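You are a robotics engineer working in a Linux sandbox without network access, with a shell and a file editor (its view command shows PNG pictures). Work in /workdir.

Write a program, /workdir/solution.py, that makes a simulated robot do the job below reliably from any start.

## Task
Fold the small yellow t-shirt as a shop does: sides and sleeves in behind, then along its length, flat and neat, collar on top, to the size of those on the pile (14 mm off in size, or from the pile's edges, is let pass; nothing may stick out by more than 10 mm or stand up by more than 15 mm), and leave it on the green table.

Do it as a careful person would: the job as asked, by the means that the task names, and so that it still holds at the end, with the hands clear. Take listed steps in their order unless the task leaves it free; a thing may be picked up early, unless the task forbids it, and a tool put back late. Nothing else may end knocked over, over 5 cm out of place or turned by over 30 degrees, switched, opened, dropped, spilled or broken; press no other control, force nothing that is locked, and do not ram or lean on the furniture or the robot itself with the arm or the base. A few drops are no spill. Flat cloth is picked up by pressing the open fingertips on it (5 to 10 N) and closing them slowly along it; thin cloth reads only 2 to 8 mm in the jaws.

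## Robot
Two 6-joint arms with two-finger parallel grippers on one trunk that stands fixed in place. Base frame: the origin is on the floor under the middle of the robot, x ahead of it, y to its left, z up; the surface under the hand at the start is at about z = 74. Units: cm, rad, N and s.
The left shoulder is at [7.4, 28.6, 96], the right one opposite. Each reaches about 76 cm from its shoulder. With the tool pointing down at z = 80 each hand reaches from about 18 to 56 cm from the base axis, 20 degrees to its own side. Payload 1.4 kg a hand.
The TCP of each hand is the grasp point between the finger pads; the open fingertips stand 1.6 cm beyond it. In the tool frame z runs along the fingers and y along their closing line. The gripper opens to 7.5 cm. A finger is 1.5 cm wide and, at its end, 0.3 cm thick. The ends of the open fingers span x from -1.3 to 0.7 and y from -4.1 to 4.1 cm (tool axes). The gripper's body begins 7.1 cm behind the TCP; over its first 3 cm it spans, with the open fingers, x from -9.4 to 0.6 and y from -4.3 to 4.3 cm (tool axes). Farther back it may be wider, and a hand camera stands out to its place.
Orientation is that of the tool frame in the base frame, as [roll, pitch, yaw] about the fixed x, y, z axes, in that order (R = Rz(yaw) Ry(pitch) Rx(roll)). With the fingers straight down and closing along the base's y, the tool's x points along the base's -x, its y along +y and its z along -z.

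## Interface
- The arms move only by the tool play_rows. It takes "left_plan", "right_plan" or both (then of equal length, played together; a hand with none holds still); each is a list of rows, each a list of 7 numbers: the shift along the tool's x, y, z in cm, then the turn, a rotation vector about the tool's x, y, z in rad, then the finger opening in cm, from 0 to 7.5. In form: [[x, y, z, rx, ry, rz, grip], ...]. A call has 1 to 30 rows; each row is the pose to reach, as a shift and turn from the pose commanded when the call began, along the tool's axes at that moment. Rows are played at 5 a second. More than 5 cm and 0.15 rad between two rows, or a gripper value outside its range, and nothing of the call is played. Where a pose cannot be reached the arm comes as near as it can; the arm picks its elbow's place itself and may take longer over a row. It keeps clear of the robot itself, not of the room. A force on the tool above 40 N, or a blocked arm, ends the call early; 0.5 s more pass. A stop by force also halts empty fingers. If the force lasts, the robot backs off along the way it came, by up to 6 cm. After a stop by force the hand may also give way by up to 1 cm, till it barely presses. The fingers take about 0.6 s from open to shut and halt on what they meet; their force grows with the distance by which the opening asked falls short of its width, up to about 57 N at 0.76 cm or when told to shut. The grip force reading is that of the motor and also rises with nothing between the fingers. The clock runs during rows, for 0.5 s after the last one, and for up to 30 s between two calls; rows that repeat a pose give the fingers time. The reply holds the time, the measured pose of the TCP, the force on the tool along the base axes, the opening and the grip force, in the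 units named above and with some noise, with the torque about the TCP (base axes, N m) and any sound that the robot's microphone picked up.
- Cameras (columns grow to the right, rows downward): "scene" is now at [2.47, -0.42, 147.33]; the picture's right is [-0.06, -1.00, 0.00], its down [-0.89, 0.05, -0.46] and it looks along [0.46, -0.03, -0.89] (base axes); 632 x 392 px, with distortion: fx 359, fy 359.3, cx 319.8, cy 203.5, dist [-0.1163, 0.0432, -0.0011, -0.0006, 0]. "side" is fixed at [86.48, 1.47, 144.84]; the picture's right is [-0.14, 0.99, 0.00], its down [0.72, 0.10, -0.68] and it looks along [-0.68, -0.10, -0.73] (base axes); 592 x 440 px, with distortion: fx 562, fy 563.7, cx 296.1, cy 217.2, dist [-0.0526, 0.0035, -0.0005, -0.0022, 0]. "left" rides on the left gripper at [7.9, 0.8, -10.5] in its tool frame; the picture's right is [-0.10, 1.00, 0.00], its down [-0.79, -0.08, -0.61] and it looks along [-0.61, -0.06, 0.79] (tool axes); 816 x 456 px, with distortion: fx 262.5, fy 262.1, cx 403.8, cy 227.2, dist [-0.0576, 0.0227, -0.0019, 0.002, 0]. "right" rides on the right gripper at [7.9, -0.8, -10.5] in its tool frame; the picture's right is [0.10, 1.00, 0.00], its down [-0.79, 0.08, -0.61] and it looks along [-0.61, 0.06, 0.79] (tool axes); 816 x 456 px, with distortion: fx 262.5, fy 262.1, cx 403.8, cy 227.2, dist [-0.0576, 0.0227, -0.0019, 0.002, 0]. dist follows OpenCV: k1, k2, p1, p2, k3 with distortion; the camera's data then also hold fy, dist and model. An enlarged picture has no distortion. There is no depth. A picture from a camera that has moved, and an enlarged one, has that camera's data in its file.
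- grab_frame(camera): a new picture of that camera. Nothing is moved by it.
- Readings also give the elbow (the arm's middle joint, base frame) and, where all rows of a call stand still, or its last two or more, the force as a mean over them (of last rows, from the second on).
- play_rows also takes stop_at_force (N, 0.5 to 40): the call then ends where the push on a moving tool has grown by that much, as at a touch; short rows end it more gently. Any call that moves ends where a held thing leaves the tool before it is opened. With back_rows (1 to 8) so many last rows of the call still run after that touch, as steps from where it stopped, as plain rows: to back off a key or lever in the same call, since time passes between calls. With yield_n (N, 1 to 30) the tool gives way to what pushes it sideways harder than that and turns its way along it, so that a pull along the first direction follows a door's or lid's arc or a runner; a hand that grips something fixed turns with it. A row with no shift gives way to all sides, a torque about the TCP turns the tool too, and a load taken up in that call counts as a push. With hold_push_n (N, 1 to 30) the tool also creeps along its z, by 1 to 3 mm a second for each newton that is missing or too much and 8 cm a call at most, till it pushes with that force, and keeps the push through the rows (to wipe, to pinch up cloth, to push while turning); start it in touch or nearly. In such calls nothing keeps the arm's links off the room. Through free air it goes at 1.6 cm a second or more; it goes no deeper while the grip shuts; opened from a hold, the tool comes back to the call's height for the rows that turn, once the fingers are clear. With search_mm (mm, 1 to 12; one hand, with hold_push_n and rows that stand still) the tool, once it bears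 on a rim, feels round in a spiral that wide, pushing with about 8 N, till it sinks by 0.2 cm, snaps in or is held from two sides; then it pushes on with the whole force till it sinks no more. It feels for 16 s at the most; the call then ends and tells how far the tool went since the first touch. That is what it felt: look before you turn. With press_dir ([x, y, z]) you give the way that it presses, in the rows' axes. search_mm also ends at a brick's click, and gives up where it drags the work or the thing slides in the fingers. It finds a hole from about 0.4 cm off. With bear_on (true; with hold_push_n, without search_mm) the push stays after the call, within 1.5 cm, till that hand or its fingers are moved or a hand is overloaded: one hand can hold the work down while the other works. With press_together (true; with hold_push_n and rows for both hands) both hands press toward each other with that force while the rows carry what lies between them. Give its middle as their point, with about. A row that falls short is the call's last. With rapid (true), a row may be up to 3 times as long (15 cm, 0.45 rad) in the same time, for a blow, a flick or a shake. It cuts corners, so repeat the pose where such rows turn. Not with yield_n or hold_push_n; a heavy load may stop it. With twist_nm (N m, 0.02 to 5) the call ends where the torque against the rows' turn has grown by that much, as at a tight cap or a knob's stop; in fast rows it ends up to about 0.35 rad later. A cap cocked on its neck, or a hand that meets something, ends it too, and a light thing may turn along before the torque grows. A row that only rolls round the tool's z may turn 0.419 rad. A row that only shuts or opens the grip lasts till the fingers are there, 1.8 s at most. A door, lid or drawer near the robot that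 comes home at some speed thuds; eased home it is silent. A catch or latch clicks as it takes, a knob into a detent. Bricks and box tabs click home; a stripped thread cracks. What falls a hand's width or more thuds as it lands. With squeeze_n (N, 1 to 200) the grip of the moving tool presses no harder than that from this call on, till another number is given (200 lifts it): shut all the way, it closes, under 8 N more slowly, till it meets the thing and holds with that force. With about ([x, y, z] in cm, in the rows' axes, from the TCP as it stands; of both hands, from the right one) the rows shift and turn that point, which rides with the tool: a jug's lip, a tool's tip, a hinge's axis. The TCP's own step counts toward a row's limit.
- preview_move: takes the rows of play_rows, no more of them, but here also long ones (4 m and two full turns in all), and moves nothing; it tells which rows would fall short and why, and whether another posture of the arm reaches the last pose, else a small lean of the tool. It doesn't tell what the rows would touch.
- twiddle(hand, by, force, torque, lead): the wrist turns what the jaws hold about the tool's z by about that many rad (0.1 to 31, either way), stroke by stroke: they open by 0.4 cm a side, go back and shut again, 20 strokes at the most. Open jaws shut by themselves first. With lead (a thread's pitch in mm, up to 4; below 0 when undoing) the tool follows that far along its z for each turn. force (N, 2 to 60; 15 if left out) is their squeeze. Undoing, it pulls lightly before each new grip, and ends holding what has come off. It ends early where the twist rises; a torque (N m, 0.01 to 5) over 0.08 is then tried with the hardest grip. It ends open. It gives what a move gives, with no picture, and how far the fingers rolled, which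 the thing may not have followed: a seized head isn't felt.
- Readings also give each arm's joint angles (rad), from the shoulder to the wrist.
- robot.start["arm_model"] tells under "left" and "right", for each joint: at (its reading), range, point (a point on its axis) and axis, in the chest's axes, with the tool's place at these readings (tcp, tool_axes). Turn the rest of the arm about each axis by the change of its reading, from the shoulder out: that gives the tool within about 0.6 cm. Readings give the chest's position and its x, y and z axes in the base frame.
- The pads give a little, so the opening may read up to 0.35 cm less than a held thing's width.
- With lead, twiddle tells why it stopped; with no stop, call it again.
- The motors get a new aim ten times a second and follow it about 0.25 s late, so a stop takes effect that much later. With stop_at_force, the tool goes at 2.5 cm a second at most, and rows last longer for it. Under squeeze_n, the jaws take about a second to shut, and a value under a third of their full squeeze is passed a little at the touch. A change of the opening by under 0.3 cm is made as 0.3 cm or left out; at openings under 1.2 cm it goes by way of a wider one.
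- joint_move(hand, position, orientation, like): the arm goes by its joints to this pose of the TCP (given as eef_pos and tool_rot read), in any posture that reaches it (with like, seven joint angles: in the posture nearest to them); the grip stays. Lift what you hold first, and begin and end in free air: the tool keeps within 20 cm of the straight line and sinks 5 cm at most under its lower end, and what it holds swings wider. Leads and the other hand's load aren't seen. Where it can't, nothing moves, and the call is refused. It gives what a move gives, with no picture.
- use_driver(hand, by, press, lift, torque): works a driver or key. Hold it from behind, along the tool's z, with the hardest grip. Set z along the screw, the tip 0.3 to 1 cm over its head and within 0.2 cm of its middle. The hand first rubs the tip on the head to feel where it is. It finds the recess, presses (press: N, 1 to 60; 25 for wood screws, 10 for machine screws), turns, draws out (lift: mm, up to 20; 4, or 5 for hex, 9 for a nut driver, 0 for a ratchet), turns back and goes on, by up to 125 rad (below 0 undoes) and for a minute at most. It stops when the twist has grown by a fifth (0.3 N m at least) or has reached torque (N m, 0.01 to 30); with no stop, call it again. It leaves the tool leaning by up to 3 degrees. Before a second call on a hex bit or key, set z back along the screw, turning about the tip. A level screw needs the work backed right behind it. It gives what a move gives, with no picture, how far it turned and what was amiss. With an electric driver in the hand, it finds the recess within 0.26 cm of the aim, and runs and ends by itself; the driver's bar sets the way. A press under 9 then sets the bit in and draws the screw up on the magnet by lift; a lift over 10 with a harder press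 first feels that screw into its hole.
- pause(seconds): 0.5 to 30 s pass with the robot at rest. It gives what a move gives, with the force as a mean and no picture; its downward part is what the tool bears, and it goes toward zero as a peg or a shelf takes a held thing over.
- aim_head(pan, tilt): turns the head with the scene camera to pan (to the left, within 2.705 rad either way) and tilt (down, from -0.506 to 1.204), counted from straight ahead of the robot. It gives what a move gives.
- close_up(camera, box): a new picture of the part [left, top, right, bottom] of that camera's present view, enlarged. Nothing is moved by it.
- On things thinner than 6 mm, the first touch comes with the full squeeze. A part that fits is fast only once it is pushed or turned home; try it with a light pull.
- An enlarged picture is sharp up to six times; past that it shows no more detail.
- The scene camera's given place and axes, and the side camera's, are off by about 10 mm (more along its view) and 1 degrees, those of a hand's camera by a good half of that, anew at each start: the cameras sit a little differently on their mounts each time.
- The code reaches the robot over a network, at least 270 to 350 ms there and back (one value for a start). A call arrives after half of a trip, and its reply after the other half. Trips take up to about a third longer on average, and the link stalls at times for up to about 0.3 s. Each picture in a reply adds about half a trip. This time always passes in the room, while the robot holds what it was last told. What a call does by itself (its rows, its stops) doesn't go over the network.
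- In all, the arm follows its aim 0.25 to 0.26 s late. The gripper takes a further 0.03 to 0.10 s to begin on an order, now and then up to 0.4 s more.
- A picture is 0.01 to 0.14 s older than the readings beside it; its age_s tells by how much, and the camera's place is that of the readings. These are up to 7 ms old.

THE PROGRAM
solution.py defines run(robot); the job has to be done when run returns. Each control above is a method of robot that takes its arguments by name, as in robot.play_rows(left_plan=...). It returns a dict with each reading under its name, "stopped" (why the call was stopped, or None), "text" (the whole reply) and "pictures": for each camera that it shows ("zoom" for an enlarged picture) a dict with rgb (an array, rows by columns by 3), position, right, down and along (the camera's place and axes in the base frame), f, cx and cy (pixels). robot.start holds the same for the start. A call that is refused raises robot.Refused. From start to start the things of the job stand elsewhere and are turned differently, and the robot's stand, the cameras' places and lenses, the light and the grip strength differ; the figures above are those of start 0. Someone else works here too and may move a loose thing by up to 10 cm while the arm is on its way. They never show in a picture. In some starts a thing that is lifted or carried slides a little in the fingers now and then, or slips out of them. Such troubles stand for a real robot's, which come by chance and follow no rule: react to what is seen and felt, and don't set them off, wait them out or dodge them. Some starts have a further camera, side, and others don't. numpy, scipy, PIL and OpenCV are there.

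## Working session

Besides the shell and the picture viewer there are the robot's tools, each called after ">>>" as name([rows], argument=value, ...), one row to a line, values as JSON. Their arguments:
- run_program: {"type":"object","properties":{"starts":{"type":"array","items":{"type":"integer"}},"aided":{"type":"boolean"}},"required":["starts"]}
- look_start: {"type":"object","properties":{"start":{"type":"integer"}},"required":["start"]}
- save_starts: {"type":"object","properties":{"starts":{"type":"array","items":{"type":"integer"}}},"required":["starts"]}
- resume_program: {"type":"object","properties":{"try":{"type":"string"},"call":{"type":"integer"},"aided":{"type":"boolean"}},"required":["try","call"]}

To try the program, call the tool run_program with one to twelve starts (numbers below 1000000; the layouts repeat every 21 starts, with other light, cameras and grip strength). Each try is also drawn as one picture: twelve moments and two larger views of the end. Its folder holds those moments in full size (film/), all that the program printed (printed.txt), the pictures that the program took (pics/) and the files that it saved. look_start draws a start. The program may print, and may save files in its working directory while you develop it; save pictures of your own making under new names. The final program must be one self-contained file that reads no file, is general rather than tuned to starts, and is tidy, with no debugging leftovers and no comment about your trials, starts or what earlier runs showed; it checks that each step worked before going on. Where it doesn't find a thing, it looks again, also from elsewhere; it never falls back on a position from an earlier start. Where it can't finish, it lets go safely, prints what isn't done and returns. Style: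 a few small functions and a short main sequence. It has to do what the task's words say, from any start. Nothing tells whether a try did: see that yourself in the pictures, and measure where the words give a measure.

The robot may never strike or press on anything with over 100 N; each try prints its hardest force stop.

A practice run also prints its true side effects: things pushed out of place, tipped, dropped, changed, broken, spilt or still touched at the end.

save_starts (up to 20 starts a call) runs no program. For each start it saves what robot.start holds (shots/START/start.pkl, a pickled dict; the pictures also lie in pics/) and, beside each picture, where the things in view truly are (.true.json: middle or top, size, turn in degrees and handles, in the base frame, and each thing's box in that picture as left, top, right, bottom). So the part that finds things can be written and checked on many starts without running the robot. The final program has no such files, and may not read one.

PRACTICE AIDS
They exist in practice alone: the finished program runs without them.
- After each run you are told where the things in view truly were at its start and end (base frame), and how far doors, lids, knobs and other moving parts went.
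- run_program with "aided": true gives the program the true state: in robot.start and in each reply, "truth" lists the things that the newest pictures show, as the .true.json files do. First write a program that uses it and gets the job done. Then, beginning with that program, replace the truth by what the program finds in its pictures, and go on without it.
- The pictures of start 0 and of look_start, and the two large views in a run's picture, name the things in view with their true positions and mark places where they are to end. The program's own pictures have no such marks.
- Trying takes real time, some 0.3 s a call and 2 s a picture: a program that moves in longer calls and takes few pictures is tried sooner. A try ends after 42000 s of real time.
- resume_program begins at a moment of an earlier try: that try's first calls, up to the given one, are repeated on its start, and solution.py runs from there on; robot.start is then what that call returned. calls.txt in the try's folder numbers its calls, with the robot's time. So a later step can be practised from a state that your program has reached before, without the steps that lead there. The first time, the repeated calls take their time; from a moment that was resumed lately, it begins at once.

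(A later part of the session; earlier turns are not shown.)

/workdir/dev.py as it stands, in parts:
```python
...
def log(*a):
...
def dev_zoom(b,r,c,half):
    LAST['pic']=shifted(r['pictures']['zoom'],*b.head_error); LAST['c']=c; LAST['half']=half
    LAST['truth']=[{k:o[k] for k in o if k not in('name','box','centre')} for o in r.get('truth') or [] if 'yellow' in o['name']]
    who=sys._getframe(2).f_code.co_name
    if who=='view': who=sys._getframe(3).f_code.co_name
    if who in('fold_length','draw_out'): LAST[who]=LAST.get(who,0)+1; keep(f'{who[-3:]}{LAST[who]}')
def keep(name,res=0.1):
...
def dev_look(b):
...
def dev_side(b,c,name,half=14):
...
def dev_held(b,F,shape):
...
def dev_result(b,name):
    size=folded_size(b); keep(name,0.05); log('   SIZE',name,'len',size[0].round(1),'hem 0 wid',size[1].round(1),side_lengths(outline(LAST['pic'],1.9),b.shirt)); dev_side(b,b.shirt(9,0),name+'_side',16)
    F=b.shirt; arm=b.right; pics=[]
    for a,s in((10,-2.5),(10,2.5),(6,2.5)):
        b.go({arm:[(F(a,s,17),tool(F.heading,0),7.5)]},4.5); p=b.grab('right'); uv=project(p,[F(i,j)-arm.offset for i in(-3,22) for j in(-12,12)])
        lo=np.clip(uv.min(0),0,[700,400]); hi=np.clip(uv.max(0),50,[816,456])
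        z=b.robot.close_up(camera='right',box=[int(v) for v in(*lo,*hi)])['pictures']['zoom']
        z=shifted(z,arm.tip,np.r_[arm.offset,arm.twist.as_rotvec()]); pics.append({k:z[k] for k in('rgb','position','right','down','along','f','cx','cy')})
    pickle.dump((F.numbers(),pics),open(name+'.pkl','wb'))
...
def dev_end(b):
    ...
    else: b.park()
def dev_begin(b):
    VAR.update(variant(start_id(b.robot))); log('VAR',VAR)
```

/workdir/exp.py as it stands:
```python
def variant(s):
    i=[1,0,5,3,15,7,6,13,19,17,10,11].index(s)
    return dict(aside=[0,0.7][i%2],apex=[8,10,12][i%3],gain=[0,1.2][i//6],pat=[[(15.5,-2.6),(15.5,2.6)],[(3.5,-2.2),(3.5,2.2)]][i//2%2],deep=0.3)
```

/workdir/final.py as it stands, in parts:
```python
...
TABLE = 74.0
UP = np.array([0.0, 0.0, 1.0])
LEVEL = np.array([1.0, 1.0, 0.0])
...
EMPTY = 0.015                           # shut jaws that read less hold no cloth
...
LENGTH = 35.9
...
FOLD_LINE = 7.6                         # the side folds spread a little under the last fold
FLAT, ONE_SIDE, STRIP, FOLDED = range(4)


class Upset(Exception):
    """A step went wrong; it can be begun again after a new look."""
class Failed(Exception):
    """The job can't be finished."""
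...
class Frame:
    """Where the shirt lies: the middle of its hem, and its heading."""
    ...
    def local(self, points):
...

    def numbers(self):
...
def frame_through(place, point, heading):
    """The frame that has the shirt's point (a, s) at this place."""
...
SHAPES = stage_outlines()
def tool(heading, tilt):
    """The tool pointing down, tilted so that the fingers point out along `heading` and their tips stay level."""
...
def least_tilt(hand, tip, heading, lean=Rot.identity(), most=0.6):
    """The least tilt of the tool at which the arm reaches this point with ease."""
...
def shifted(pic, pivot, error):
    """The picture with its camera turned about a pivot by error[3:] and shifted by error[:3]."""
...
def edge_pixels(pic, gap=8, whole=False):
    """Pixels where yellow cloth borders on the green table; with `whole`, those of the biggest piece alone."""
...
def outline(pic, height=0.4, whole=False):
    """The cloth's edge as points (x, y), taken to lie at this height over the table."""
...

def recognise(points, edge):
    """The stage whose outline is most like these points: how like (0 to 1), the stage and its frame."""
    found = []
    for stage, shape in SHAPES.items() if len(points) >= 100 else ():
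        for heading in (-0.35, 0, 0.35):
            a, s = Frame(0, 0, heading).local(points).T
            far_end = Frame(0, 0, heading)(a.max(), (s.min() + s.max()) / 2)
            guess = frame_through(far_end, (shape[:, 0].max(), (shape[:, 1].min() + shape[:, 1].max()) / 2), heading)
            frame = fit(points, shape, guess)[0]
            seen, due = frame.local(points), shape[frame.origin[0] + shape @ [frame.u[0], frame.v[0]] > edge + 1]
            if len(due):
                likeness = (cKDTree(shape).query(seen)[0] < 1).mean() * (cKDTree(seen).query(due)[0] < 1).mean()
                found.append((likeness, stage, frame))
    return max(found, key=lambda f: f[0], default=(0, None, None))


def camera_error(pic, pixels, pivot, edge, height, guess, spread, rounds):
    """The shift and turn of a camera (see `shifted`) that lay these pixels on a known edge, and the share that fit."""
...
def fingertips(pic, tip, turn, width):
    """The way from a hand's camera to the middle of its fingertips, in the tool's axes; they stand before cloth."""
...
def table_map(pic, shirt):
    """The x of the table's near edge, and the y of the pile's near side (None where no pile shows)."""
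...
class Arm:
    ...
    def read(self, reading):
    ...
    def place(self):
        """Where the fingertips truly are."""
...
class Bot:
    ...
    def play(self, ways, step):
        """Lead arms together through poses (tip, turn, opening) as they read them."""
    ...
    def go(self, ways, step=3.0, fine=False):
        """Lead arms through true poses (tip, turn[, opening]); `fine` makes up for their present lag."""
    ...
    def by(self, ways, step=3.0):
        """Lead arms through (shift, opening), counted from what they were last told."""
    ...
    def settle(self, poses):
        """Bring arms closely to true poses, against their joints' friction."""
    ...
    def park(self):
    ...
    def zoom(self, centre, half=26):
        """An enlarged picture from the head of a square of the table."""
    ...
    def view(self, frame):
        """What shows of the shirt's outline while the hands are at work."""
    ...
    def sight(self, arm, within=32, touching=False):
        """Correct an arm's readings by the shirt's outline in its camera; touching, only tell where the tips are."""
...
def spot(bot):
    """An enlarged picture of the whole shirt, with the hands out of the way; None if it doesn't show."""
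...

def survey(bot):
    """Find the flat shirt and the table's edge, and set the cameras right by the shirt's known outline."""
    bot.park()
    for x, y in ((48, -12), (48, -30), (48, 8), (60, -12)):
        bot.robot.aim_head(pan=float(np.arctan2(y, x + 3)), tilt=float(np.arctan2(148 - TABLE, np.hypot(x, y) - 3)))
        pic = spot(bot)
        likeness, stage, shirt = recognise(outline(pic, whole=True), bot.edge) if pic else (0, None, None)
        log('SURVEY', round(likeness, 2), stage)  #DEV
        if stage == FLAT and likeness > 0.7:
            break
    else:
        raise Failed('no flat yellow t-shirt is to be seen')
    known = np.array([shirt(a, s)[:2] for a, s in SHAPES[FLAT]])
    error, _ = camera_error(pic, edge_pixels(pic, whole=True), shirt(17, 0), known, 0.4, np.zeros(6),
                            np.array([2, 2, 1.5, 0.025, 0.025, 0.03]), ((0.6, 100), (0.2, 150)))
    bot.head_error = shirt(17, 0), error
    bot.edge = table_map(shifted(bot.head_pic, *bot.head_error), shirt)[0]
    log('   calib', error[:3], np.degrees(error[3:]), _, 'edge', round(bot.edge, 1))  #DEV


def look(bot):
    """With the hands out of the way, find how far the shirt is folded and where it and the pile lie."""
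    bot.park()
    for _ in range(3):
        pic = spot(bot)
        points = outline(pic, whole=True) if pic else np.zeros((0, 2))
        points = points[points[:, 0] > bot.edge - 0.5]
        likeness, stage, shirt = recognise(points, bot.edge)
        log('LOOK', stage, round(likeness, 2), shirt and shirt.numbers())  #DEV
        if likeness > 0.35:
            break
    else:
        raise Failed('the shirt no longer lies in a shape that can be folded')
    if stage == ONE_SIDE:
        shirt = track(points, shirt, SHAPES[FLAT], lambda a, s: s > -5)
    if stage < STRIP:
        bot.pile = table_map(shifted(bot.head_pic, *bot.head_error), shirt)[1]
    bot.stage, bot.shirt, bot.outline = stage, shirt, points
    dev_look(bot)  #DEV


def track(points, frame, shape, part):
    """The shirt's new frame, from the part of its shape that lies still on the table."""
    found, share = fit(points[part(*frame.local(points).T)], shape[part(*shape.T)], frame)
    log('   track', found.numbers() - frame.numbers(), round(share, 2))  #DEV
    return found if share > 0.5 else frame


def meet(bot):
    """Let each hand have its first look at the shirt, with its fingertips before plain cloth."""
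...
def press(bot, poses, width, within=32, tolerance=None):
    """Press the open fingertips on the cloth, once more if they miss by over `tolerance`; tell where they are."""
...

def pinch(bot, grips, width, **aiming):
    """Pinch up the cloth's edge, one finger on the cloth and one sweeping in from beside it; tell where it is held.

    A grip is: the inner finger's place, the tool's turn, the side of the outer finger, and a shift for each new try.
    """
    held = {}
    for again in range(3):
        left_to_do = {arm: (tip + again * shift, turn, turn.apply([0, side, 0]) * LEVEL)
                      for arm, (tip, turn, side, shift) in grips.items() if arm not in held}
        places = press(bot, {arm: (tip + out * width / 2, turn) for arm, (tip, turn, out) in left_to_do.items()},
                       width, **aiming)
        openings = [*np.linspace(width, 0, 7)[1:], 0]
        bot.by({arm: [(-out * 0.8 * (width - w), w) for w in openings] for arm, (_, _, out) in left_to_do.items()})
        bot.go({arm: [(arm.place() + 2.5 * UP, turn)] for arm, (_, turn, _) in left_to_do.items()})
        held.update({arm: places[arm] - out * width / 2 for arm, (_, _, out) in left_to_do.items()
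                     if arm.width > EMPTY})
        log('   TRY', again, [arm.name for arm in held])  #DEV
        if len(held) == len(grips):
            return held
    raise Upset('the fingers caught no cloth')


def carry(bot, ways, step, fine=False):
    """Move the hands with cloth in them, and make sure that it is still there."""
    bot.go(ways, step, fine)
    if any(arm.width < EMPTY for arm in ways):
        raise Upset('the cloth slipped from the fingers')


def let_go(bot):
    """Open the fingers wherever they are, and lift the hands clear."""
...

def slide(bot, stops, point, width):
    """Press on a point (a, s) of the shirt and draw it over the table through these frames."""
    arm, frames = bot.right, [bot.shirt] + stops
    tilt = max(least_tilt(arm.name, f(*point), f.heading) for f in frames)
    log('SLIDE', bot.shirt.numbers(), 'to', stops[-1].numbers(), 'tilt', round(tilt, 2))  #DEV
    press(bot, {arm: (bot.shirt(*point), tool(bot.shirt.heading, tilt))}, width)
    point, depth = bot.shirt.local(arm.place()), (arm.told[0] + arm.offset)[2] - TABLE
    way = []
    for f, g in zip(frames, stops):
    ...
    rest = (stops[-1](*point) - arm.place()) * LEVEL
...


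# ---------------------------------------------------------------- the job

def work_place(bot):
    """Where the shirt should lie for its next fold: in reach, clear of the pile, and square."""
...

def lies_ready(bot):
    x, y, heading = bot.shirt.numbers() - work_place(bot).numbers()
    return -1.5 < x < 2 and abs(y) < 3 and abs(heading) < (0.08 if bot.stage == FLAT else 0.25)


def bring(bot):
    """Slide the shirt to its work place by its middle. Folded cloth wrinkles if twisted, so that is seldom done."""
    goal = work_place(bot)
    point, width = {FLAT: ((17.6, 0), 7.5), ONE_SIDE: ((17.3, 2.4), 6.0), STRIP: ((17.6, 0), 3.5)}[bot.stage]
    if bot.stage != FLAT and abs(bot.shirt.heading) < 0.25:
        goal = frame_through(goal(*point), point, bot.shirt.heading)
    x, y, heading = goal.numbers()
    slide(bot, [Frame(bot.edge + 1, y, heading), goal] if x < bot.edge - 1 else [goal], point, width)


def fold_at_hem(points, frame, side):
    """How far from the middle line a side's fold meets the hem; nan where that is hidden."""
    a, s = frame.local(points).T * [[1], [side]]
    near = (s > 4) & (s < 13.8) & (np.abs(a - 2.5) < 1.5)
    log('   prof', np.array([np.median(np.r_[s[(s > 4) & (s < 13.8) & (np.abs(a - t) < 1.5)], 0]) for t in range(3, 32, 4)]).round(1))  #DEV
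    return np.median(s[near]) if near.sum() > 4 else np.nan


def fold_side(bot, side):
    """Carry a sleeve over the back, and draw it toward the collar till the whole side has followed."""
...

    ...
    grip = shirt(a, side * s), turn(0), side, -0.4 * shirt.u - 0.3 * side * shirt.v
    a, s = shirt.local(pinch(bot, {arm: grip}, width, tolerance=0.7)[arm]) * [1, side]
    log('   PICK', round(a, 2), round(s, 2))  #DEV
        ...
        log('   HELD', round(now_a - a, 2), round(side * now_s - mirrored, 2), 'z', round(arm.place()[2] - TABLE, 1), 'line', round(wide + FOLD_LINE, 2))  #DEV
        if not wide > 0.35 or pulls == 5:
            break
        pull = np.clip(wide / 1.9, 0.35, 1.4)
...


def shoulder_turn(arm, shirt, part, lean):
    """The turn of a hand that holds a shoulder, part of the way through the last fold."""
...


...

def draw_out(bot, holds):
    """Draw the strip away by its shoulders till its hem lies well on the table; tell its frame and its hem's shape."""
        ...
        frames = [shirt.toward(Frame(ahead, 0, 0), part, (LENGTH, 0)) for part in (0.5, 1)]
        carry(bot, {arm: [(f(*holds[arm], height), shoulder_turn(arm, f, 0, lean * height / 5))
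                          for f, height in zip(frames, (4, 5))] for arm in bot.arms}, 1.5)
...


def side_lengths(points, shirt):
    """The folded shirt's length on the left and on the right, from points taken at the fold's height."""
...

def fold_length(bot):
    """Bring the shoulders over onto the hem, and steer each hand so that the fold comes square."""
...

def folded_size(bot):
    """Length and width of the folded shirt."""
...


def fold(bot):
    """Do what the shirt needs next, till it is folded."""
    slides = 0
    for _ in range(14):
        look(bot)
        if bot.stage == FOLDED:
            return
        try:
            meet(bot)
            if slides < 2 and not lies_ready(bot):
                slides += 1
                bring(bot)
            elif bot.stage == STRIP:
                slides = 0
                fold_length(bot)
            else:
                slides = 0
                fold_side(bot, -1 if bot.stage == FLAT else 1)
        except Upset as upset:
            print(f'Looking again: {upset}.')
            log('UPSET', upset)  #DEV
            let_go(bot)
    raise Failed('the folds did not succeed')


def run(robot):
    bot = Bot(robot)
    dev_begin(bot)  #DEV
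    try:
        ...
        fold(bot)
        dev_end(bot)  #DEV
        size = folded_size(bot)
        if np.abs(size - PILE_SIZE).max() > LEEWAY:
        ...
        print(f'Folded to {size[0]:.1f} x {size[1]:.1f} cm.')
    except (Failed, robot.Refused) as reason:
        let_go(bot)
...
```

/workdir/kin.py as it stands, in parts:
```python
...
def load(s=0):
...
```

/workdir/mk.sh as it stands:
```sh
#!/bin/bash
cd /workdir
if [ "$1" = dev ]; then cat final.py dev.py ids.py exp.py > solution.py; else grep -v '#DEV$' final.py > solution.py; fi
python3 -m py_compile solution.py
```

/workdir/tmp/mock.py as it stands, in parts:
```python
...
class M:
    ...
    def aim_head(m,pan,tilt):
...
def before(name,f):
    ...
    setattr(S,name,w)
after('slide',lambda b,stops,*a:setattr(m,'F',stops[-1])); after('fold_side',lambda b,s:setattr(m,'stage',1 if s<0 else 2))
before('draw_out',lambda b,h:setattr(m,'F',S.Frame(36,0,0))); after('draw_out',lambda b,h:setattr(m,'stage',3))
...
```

```bash
cd /workdir; for s in 7 19; do grep "truth P " runs/018_start$s/log.txt; done; cat runs/018_start7/printed.txt; python3 -c "
import json;d=json.load(open('shots/7/pics/000_scene.true.json'));print(json.dumps(d)[:1800])"; grep -B12 -A8 "slipped" runs/018_start6/log.txt | cut -c1-260
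```

```text
   truth P {'corners': [[35.3, 9.6, 74.2], [34.5, -5.2, 75.1], [51.1, -5.5, 76.2], [52.1, 8.7, 75.6]], 'top_z': 77.4, 'own_corners': [[34.8, -2.7, 74.7], [35.2, 4.3, 74.9], [42.1, 0.6, 74.4], [43.5, 5.6, 75.4]], 'lies_open': 0.29, 'neck': [37.2, 2.4, 74.7]}
   truth P {'corners': [[52.6, 7.0, 75.2], [36.2, 7.7, 74.9], [36.1, -7.5, 74.2], [53.0, -7.5, 75.0]], 'top_z': 77.9, 'own_corners': [[36.3, -5.4, 74.7], [36.1, 3.6, 74.8], [45.2, -0.5, 74.5], [43.5, 1.6, 75.4]], 'lies_open': 0.28, 'neck': [37.6, -0.9, 75.0]}
Folded to 17.2 x 16.4 cm.
{"time_s": 0.0, "things": [{"name": "green table", "top": [64.0, -20.0, 74.0], "size": [130.0, 68.0], "yaw": -90.0}, {"name": "small yellow t-shirt", "centre": [51.5, -11.9, 74.2], "corners": [[59.6, 9.3, 74.3], [32.8, 1.0, 74.5], [33.7, -25.9, 74.2], [60.9, -32.5, 74.3]], "top_z": 74.9, "own_corners": [[33.7, -25.9, 74.2], [32.8, 1.0, 74.5], [59.6, 9.3, 74.3], [60.9, -32.5, 74.3]], "lies_open": 1.0, "neck": [67.5, -11.4, 74.2], "box": [299, 133, 424, 225]}]}
   TRY 0 ['left', 'right']
   CORNERS [34.25  6.95] [34.44 -7.05] PICK [33.05  5.22] [33.03 -5.54]
[243s/2255] draw_out l tip [66.96  5.58 79.84] F [-3.1, 1.0, 0.2] w 0.19
[243s/2255] draw_out r tip [67.17 -5.69 79.56] F [-3.8, -1.2, -0.4] w 0.15
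   truth out1 {'corners': [[72.2, 5.8, 79.6], [38.6, 8.2, 74.2], [39.3, -7.4, 74.3], [68.9, -5.6, 79.5]], 'top_z': 80.9, 'own_corners': [[39.3, -2.1, 75.0], [38.7, 4.0, 75.3], [63.9, -2.7, 76.9], [65.8, 5.3, 76.3]], 'lies_open': 0.51, 'neck': [72.0, 1.5, 78.0]
   track [ 0.14 -0.16  0.02] 1.0
   HEM [37.05 -0.16  0.03] short -2.0 [-2.99 -0.98] [-3.08 -0.3 ]
[246s/2313] fold_length l tip [54.65  6.67 81.09] F [0.4, -0.5, -0.1] w 0.19
[246s/2313] fold_length r tip [54.99 -6.19 81.04] F [3.1, 1.4, 0.1] w 0.15
[249s/2341] fold_length l tip [47.4   6.27 80.85] F [1.5, -0.5, 0.2] w 0.15
[249s/2341] fold_length r tip [47.76 -6.2  80.63] F [1.6, 0.5, -0.2] w 0.0
      ! ['stopped in row 4 (right hand): the held thing left the tool; the commanded pose is now the measured one']
UPSET the cloth slipped from the fingers
[251s/2358] let_go l tip [47.29  6.42 87.82] F [0.4, 0.2, -0.7] w 2.98
[251s/2358] let_go r tip [47.7  -6.41 87.56] F [-1.8, -0.5, 0.0] w 3.01
[257s/2368] park l tip [30.15 23.78 95.59] F [0.8, -0.2, 0.1] w 2.98
[257s/2368] park r tip [ 18.13 -53.82  96.  ] F [-0.5, 1.5, -1.0] w 3.01
LOOK 2 0.64 [23.09 -1.65  0.11]
   truth S4 {'corners': [[57.3, 10.1, 76.3], [37.5, 8.0, 75.1], [39.5, -7.8, 74.2], [58.4, -5.0, 75.0]], 'top_z': 78.1, 'own_corners': [[39.1, -2.6, 75.1], [37.9, 4.1, 75.7], [54.4, 1.3, 74.5], [51.3, 6.5, 75.9]], 'lies_open': 0.34, 'neck': [46.2, 2.9, 74.8]}
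   AT S4 [23.09 -1.65  0.11] pile -47.9
   prof [0.  0.  0.  7.2 8.4 8.4 8.3 8.1]
```

```bash
cd /workdir; cp final.py tmp/final_018.py; python3 - <<'E'
s=open('final.py').read()
def rep(a,b):
    global s
    assert s.count(a)==1,(s.count(a),a)
    s=s.replace(a,b)
def between(a,b,new):
    global s
    i=s.index(a); j=s.index(b,i); s=s[:i]+new+s[j:]

# recognition
rep('''def recognise(points, edge):
    """The stage whose outline is most like these points: how like (0 to 1), the stage and its frame."""
    found = []
    for stage, shape in SHAPES.items() if len(points) >= 100 else ():
        for heading in (-0.35, 0, 0.35):
''','''def recognise(points, edge, stages):
    """Of these stages, the one whose outline is most like the points: how like (0 to 1), the stage and its frame."""
    found = []
    for stage in stages if len(points) >= 100 else ():
        shape = SHAPES[stage]
        for heading in (-0.35, 0, 0.35):
''')
between('def survey(bot):','def track(','''def survey(bot):
    """Find the flat shirt and the table's edge, and set the head camera right by the shirt's known outline."""
    bot.park()
    for x, y in ((48, -12), (48, -30), (48, 8), (60, -12)):
        bot.robot.aim_head(pan=float(np.arctan2(y, x + 3)), tilt=float(np.arctan2(148 - TABLE, np.hypot(x, y) - 3)))
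        pic = spot(bot)
        shirt = pic and recognise(outline(pic, whole=True), bot.edge, [FLAT])[2]
        if shirt:
            known = np.array([shirt(a, s)[:2] for a, s in SHAPES[FLAT]])
            error = shirt(17, 0), camera_error(pic, edge_pixels(pic, whole=True), shirt(17, 0), known, 0.4, np.zeros(6),
                                               np.array([2, 2, 1.5, 0.025, 0.025, 0.03]), ((0.6, 100), (0.2, 150)))[0]
            likeness, _, shirt = recognise(outline(shifted(pic, *error), whole=True), bot.edge, [FLAT])
            log('SURVEY', round(likeness, 2), error[1][:3], np.degrees(error[1][3:]))  #DEV
            if likeness > 0.75:
                bot.head_error = error
                bot.edge = table_map(shifted(bot.head_pic, *error), shirt)[0]
                return
    raise Failed('no flat yellow t-shirt is to be seen')


def look(bot, stages):
    """With the hands out of the way, find at which of these stages the shirt is, and where it and the pile lie."""
    bot.park()
    for _ in range(3):
        pic = spot(bot)
        points = outline(pic, whole=True) if pic else np.zeros((0, 2))
        points = points[points[:, 0] > bot.edge - 0.5]
        likeness, stage, shirt = recognise(points, bot.edge, stages)
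        log('LOOK', stage, round(likeness, 2), shirt and shirt.numbers())  #DEV
        if likeness > 0.25:
            break
    else:
        raise Failed('the shirt no longer lies in a shape that can be folded')
    if stage == ONE_SIDE:
        shirt = track(points, shirt, SHAPES[FLAT], lambda a, s: s > -5)
    if stage < STRIP:
        bot.pile = table_map(shifted(bot.head_pic, *bot.head_error), shirt)[1]
    bot.stage, bot.shirt, bot.outline = stage, shirt, points
    dev_look(bot)  #DEV


''')

# pinch: later tries are wider, and the outer finger goes lower
between('def pinch(','def carry(','''def pinch(bot, grips, widths, **aiming):
    """Pinch up the cloth's edge, one finger on the cloth and one sweeping in from beside it; tell where it is held.

    A grip is: the inner finger's place, the tool's turn, the side of the outer finger, and a shift for each new try.
    Each try has its own opening, and sets the outer finger a little lower than the one before.
    """
    held = {}
    for again, width in enumerate(widths):
        left_to_do = {arm: (tip + again * shift, turn * Rot.from_rotvec([side * 0.04 * again, 0, 0]),
                            turn.apply([0, side, 0]) * LEVEL)
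                      for arm, (tip, turn, side, shift) in grips.items() if arm not in held}
        places = press(bot, {arm: (tip + out * width / 2, turn) for arm, (tip, turn, out) in left_to_do.items()},
                       width, **aiming)
        openings = [*np.linspace(width, 0, 7)[1:], 0]
        bot.by({arm: [(-out * 0.8 * (width - w), w) for w in openings] for arm, (_, _, out) in left_to_do.items()})
        bot.go({arm: [(arm.place() + 2.5 * UP, turn)] for arm, (_, turn, _) in left_to_do.items()})
        held.update({arm: places[arm] - out * width / 2 for arm, (_, _, out) in left_to_do.items()
                     if arm.width > EMPTY})
        log('   TRY', again, [arm.name for arm in held])  #DEV
        if len(held) == len(grips):
            return held
    raise Upset('the fingers caught no cloth')


''')

between('def slide(','# ---------------------------------------------------------------- the job','''def trail(shirt, point, centre, goals):
    """The frames that the shirt goes through when its point (a, s) is drawn straight to where each goal has it.

    Like a caster, the shirt swings round so that the centre of its weight trails the fingers.
    """
    frames = [shirt]
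    for goal in goals:
        start = frames[-1](*point)
        count = int(np.linalg.norm(goal(*point) - start) / 1.5) + 1
        step = (goal(*point) - start) / count
        for k in range(1, count + 1):
            lever = frames[-1](*point) - frames[-1](*centre)
            swing = (lever[0] * step[1] - lever[1] * step[0]) / (GYRATION ** 2 + lever @ lever)
            frames.append(frame_through(start + k * step, point, frames[-1].heading + swing))
    return frames


def slide(bot, point, centre, goals):
    """Press on a point (a, s) of the shirt and draw it over the table, turning with it so that it doesn't wrinkle."""
    arm, width = bot.right, 3.5
    frames = trail(bot.shirt, point, centre, goals)
    tilt = max(least_tilt(arm.name, f(*point), f.heading) for f in frames)
    log('SLIDE', bot.shirt.numbers(), 'to', frames[-1].numbers(), 'by', np.array(point), 'tilt', round(tilt, 2))  #DEV
    press(bot, {arm: (bot.shirt(*point), tool(bot.shirt.heading, tilt))}, width)
    point, depth = bot.shirt.local(arm.place()), (arm.told[0] + arm.offset)[2] - TABLE
    bot.go({arm: [(f(*point, depth), tool(f.heading, tilt)) for f in frames[1:]]})
    rest = (frames[-1](*point) - arm.place()) * LEVEL
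    if np.linalg.norm(rest) > 0.5:
        bot.by({arm: [(rest, width)]}, 1.0)
    bot.go({arm: [(arm.place() + k * UP, tool(frames[-1].heading, tilt)) for k in (1, 8)]})


''')
rep("FLAT, ONE_SIDE, STRIP, FOLDED = range(4)\n","GYRATION = 11.4                         # the radius of gyration of the shirt's weight\nFLAT, ONE_SIDE, STRIP, FOLDED = range(4)\n")
between('def lies_ready(bot):','def fold_at_hem(','''def lies_ready(bot):
    x, y, heading = bot.shirt.numbers() - work_place(bot).numbers()
    return -1.5 < x < 2 and abs(y) < 3 and abs(heading) < 0.15


def bring(bot):
    """Slide the shirt to its work place, by the point that brings it square and pulls the cloth rather than push it."""
    shirt, goal = bot.shirt, work_place(bot)
    goals = [Frame(bot.edge + 1, goal.origin[1], 0), goal] if goal.origin[0] < bot.edge - 1 else [goal]
    centre, alongs, acrosses = {FLAT: ((17.4, 0), range(9, 23), range(-6, 7)),
                                ONE_SIDE: ((17.4, 2.3), np.arange(14, 18.1, 0.2), [1.8]),
                                STRIP: ((17.3, 0), np.arange(15, 18.7, 0.1), [0])}[bot.stage]

    def flaw(point):
        way = goals[0](*point) - shirt(*point)
        lead = (shirt(*point) - shirt(*centre)) @ way / max(np.linalg.norm(way), 0.1)
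        return (trail(shirt, point, centre, goals)[-1].heading / 0.02) ** 2 + ((lead - 6) / 3) ** 2

    slide(bot, min(((a, s) for a in alongs for s in acrosses), key=flaw), centre, goals)


''')
rep("pinch(bot, {arm: grip}, width, tolerance=0.7)","pinch(bot, {arm: grip}, [width] * 3, tolerance=0.7)")
rep('''        if not wide > 0.35 or pulls == 5:
''','''        if wide > 5.3 and pulls:
            raise Upset('the side does not follow the sleeve')
        if not wide > 0.35 or pulls == 5:
''')

between('def shoulder_turn(','def draw_out(','''def shoulder_turn(arm, heading, part, lean):
    """The turn of a hand that holds a shoulder, part of the way through the last fold."""
    azimuth = (1 - part) * heading - arm.side * np.radians(50 + 58 * part)
    return Rot.from_rotvec(-Frame(0, 0, heading).v * lean) * tool(azimuth, 0.6)


def take_shoulders(bot):
    """Pinch both shoulder corners; tell where each is held, as (a, s) from the middle between them."""
    shirt, grips, corners = bot.shirt, {}, []
    shape = shirt.local(bot.outline)
    for arm in bot.arms:
        diagonal = np.array([np.sin(np.radians(50)), arm.side * np.cos(np.radians(50))])
        rim = shape[arm.side * shape[:, 1] > 5.5]
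        if len(rim) < 20:
            raise Upset('a shoulder does not show')
        corners.append(rim[rim @ diagonal > (rim @ diagonal).max() - 0.5].mean(0))
        inner = corners[-1] - 2.4 * diagonal + 0.3 * np.array([-abs(diagonal[1]), arm.side * diagonal[0]])
        grips[arm] = (shirt(*inner), shoulder_turn(arm, shirt.heading, 0, 0), arm.side,
                      -0.2 * (shirt.u + arm.side * shirt.v))
    held = pinch(bot, grips, [4.8, 5.6, 6.2], within=14, tolerance=1.3)
    log('   CORNERS', *corners, 'PICK', *[shirt.local(p) for p in held.values()])  #DEV
    return {arm: shirt.local(held[arm]) - [0, np.mean(corners, 0)[1]] + [0, VAR['spread'] * arm.side] for arm in bot.arms}


''')
rep("shoulder_turn(arm, f, 0, lean * height / 5)","shoulder_turn(arm, f.heading, 0, lean * height / 5)")
between('def fold_length(bot):','def folded_size(','''def lay_over(bot, holds, shirt, shape, landing):
    """Bring the shoulders over onto the hem, and steer each hand so that the fold comes square."""
    ends = {arm: LENGTH + VAR['gap'] - holds[arm][0] for arm in bot.arms}

    def pose(arm, a, height, part=1.0):
        return shirt(a, holds[arm][1], height), shoulder_turn(arm, shirt.heading, part, 0.15 + 0.3 * part)

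    for arm in bot.arms:
        arm.offset, arm.twist = (arm.offset + landing[arm][0]) / 2, landing[arm][1]
    carry(bot, {arm: [pose(arm, holds[arm][0] - 7, 8, 0.45), pose(arm, 18, 10.5, 0.8)] for arm in bot.arms}, 2.0)
    dev_side(bot, shirt(15, 0), 'top', 22)  #DEV
    for arm in bot.arms:
        arm.offset = landing[arm][0]
    carry(bot, {arm: [pose(arm, ends[arm] + 7, 9.7)] for arm in bot.arms}, 2.0)
    shirt = track(bot.view(shirt), shirt, shape, lambda a, s: a < 6)
    for short, height in ((3.5, 7.2), (1.3, 4.0), (0, 2.6)):
        carry(bot, {arm: [pose(arm, ends[arm] + short, height)] for arm in bot.arms}, 1.5, fine=True)
        pic = bot.zoom(shirt(10, 0), 18)
        shirt = track(outline(pic), shirt, shape, lambda a, s: a < 4)
        lengths = side_lengths(outline(pic, 1.9), shirt)
        log('   LAND', short, lengths and np.array([*lengths.values()]), *[shirt.local(arm.place()) - [ends[arm], holds[arm][1]] for arm in bot.arms], np.array([arm.place()[2] - TABLE for arm in bot.arms]))  #DEV
        dev_sides(pic, shirt, shape)  #DEV
        if lengths and short < 2:
            for arm in bot.arms:
                ends[arm] -= np.clip(lengths[arm.name] - np.mean([*lengths.values()]), -0.6, 0.6)
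    bot.settle({arm: pose(arm, ends[arm], 2.6) for arm in bot.arms})
    dev_held(bot, shirt, shape)  #DEV


def fold_length(bot):
    """Fold the strip in half, collar on top; if a shoulder slips, the other hand lays the strip out again."""
    bot.go({arm: [([41, bot.shirt(5, 11 * arm.side)[1], TABLE + 11], shoulder_turn(arm, 0, 1, 0.45), 4.8)]
            for arm in bot.arms}, 4.5)
    for arm in bot.arms:
        bot.sight(arm)
    landing = {arm: (arm.offset, arm.twist) for arm in bot.arms}
    holds = take_shoulders(bot)
    shirt, shape = draw_out(bot, holds)
    far = {arm: arm.told for arm in bot.arms}
    try:
        lay_over(bot, holds, shirt, shape, landing)
    except Upset:
        bot.play({arm: [((arm.told[0] + tip) / 2 + 4 * UP, turn, 0), (tip, turn, 0), (tip - 3 * UP, turn, 0)]
                  for arm, (tip, turn, _) in far.items()}, 2.0)
        raise
    ways = {}
    for arm in bot.arms:
        out = -shoulder_turn(arm, shirt.heading, 1, 0.45).apply([0, arm.side, 0]) * LEVEL
        out /= np.linalg.norm(out)
        ways[arm] = [(0.3 * UP, 1.0), (0.6 * UP + 0.5 * out, 1.6), (0.9 * UP + 5 * out, 1.6), (7 * (UP + out), 1.6)]
    bot.by(ways, 2.3)


def pat(bot):
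    """Pat the folded shirt flat with the open fingertips."""
    arm, shirt = bot.right, bot.shirt
    bot.go({arm: [(shirt(4, 0, 9), tool(shirt.heading, 0.1), 7.5)]}, 4.5)
    bot.sight(arm)
    for a in VAR['pats']:
        turn = tool(shirt.heading, least_tilt(arm.name, shirt(a, 3), shirt.heading))
        bot.go({arm: [(shirt(a, s, height), turn) for s in (-2.3, 2.3) for height in (6.5, 3, 0, 0, 3, 6.5)]})
        dev_patted(bot, a)  #DEV


''')
between('def fold(bot):','def run(','''def fold(bot):
    """Do what the shirt needs next, till it is folded."""
    slides, stages = 0, [FLAT]
    for _ in range(14):
        look(bot, stages)
        stages = [bot.stage]
        if bot.stage == FOLDED:
            return
        try:
            meet(bot)
            if slides < 2 and not lies_ready(bot):
                slides += 1
                bring(bot)
                continue
            slides, stages = 0, [bot.stage, bot.stage + 1]
            if bot.stage == STRIP:
                fold_length(bot)
                stages = [FOLDED]
            else:
                fold_side(bot, -1 if bot.stage == FLAT else 1)
        except Upset as upset:
            print(f'Looking again: {upset}.')
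            log('UPSET', upset)  #DEV
            let_go(bot)
    raise Failed('the folds did not succeed')


''')
rep('''        dev_end(bot)  #DEV
        size''','''        dev_result(bot, 'E')  #DEV
        pat(bot)
        look(bot, [FOLDED])
        dev_result(bot, 'P')  #DEV
        size''')
rep("except (Failed, robot.Refused) as reason:","except (Failed, Upset, robot.Refused) as reason:")
open('final.py','w').write(s)

d=open('dev.py').read()
i=d.index("    F=b.shirt; arm=b.right; pics=[]"); j=d.index("def dev_begin")
d=d[:i]+'''def dev_patted(b,a):
    b.zoom(b.shirt(9,0),15)
    for t in LAST['truth']: log('   PATTED',a,round(t['top_z']-74,1))
def dev_sides(pic,F,shape):
    Q=F.local(outline(pic,1.2))
    for sd in(1,-1):
        f=lambda Q,t:np.median(sd*Q[k,1]) if (k:=(np.abs(Q[:,0]-t)<1)&(sd*Q[:,1]>5.5)).sum()>3 else np.nan
        log('      side',sd,np.array([f(Q,t) for t in range(2,17,2)]).round(1),'was',np.array([f(shape,t) for t in(2,8,14)]).round(1))
'''+d[j:]
d=d.replace("who in('fold_length','draw_out')","who in('lay_over','draw_out')").replace("f'{who[-3:]}{LAST[who]}'","f'{who[:3]}{LAST[who]}'")
d=d.replace("dev_side(b,b.shirt(9,0),name+'_side',16)","dev_sides(LAST['pic'],b.shirt,SHAPES[FOLDED]); dev_side(b,b.shirt(9,0),name+'_side',16)")
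open('dev.py','w').write(d)
open('exp.py','w').write('''def variant(s):
    i=[1,0,5,3,15,7,6,13,19,17,10,11].index(s)
    return dict(spread=[0.3,0.7][i%2],gap=[1.3,1.9][i//6],pats=[(4.5,10,15.3),(15.3,10,4.5)][i//2%2])
''')
E
grep -n "toward" final.py; sed -i "s/after('slide',lambda b,stops,\*a:setattr(m,'F',stops\[-1\]))/after('slide',lambda b,p,c,g:setattr(m,'F',S.trail(b.shirt,p,c,g)[-1]))/" tmp/mock.py; ./mk.sh dev && python3 tmp/mock.py && grep -E "SLIDE|AT |SURVEY|SIZE" tmp/log.txt
```

```text
3:The shirt lies back up, its hem toward the robot. It is slid square and within reach, the right hand folds in
62:    def toward(self, other, part, pivot):
650:    """Carry a sleeve over the back, and draw it toward the collar till the whole side has followed."""
736:        frames = [shirt.toward(Frame(ahead, 0, 0), part, (LENGTH, 0)) for part in (0.5, 1)]
Looking again: the side does not follow the sleeve.
Looking again: the side does not follow the sleeve.
Looking again: the side does not follow the sleeve.
Looking again: the side does not follow the sleeve.
Looking again: the side does not follow the sleeve.
Looking again: the side does not follow the sleeve.
Looking again: the side does not follow the sleeve.
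Looking again: the side does not follow the sleeve.
Looking again: the side does not follow the sleeve.
Looking again: the side does not follow the sleeve.
Looking again: the side does not follow the sleeve.
Looking again: the side does not follow the sleeve.
Looking again: the side does not follow the sleeve.
Not done: the folds did not succeed.
434.9999999999996
SURVEY 1.0 [ 0.14 -0.03 -0.2 ] [-0.1   0.   -0.05]
   AT F0 [ 36.05 -11.98   0.2 ] pile -47.2
SLIDE [ 36.05 -11.98   0.2 ] to [ 34.78 -20.04  -0.01] by [19 -4] tilt 0.25
   AT F1 [ 34.85 -20.    -0.01] pile -47.2
   AT F2 [ 34.85 -20.    -0.01] pile -47.2
   AT F3 [ 34.85 -20.    -0.01] pile -47.2
   AT F4 [ 34.85 -20.    -0.01] pile -47.2
   AT F5 [ 34.85 -20.    -0.01] pile -47.2
   AT F6 [ 34.85 -20.    -0.01] pile -47.2
   AT F7 [ 34.85 -20.    -0.01] pile -47.2
   AT F8 [ 34.85 -20.    -0.01] pile -47.2
   AT F9 [ 34.85 -20.    -0.01] pile -47.2
   AT F10 [ 34.85 -20.    -0.01] pile -47.2
   AT F11 [ 34.85 -20.    -0.01] pile -47.2
   AT F12 [ 34.85 -20.    -0.01] pile -47.2
   AT F13 [ 34.85 -20.    -0.01] pile -47.2
```

```bash
cd /workdir; sed -i "s/after('fold_side',lambda b,s:setattr(m,'stage',1 if s<0 else 2))/after('pinch',lambda b,g,w:setattr(m,'stage',min(2,m.stage+1)))/" tmp/mock.py; python3 tmp/mock.py && grep -E "SLIDE|AT |SURVEY|SIZE" tmp/log.txt; cat > tmp/t3.py <<'E'
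import sys,pickle,numpy as np,time; sys.path.insert(0,'/workdir'); import solution as S
S.slide=lambda b,p,c,g:print(b.shirt.numbers(),'->',S.trail(b.shirt,p,c,g)[-1].numbers(),p)
class B: pass
for x,y,h,e,p in [(30.03,-26.22,.16,26.6,-53.4),(32.39,-24.16,.11,28.3,-49.2),(36.9,-23,.07,32.4,-50.3),(36.1,-5.7,-.11,31.2,-38.1),(25.1,-13.5,.14,23.1,-34.6),(34.4,-13.6,.04,30.8,-43.3),(38.3,-26,.22,32.7,-47.7),(37.5,-7.65,-.07,30.3,-41.8),(27.8,-10.3,-.02,24.8,-36.9),(38.5,-4.8,-.05,30.1,-39.4),(43.5,-14.8,-.07,36.1,-44.8),(37.5,-25,.2,33.9,-43.6),(37,-15,-.24,33,-42),(37,-15,.24,33,-42)]:
    b=B(); b.shirt=S.Frame(x,y,h); b.edge=e; b.pile=p; b.stage=0; t=time.time(); S.bring(b)
print(time.time()-t)
E
python3 tmp/t3.py
```

```text
Folded to 16.8 x 15.8 cm.
187.79999999999998
SURVEY 1.0 [ 0.14 -0.03 -0.2 ] [-0.1   0.   -0.05]
   AT F0 [ 36.05 -11.98   0.2 ] pile -47.2
SLIDE [ 36.05 -11.98   0.2 ] to [ 34.78 -20.04  -0.01] by [19 -4] tilt 0.25
   AT F1 [ 34.85 -20.    -0.01] pile -47.2
   AT H0 [ 34.84 -20.01  -0.  ] pile -47.2
SLIDE [ 34.84 -20.01  -0.  ] to [ 34.74 -27.92  -0.  ] by [17.4  1.8] tilt 0.1
   AT H1 [ 34.81 -27.85  -0.  ] pile -47.0
   AT S0 [ 34.82 -27.85  -0.  ] pile -47.0
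SLIDE [ 34.82 -27.85  -0.  ] to [27.    0.08 -0.  ] by [17.3  0. ] tilt 0.35
   AT S1 [27.1   0.11 -0.01] pile -47.0
   AT E0 [35.95  0.01 -0.  ] pile -47.0
   SIZE E len 16.8 hem 0 wid 15.8 {'left': np.float64(17.046113605608266), 'right': np.float64(17.07085095166865)}
   AT E1 [35.95  0.01 -0.  ] pile -47.0
   SIZE P len 16.8 hem 0 wid 15.8 {'left': np.float64(17.046113605608266), 'right': np.float64(17.07085095166865)}
[ 30.03 -26.22   0.16] -> [ 27.6  -21.02   0.  ] (9, 1)
[ 32.39 -24.16   0.11] -> [ 29.3  -20.96  -0.  ] (9, -1)
[ 36.9  -23.     0.07] -> [ 33.4  -20.98  -0.  ] (11, -1)
[36.1  -5.7  -0.11] -> [ 32.22 -11.04  -0.01] (11, -3)
[ 25.1  -13.5    0.14] -> [24.06 -7.53 -0.01] (11, 6)
[ 34.4  -13.6    0.04] -> [ 31.81 -16.28  -0.  ] (15, -5)
[ 38.3  -26.     0.22] -> [ 33.7  -20.69  -0.  ] (9, -3)
[37.5  -7.65 -0.07] -> [ 31.29 -14.83   0.  ] (12, -4)
[ 27.8  -10.3   -0.02] -> [25.79 -9.87 -0.  ] (12, 3)
[38.5  -4.8  -0.05] -> [ 31.06 -12.52   0.01] (12, -4)
[ 43.5  -14.8   -0.07] -> [ 37.1  -17.79  -0.  ] (10, -1)
[ 37.5 -25.    0.2] -> [ 34.93 -16.67   0.01] (11, 5)
[ 37.   -15.    -0.24] -> [ 34.02 -15.06   0.  ] (21, 6)
[ 37.   -15.     0.24] -> [ 34.02 -14.94  -0.  ] (21, -6)
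0.02523064613342285
```

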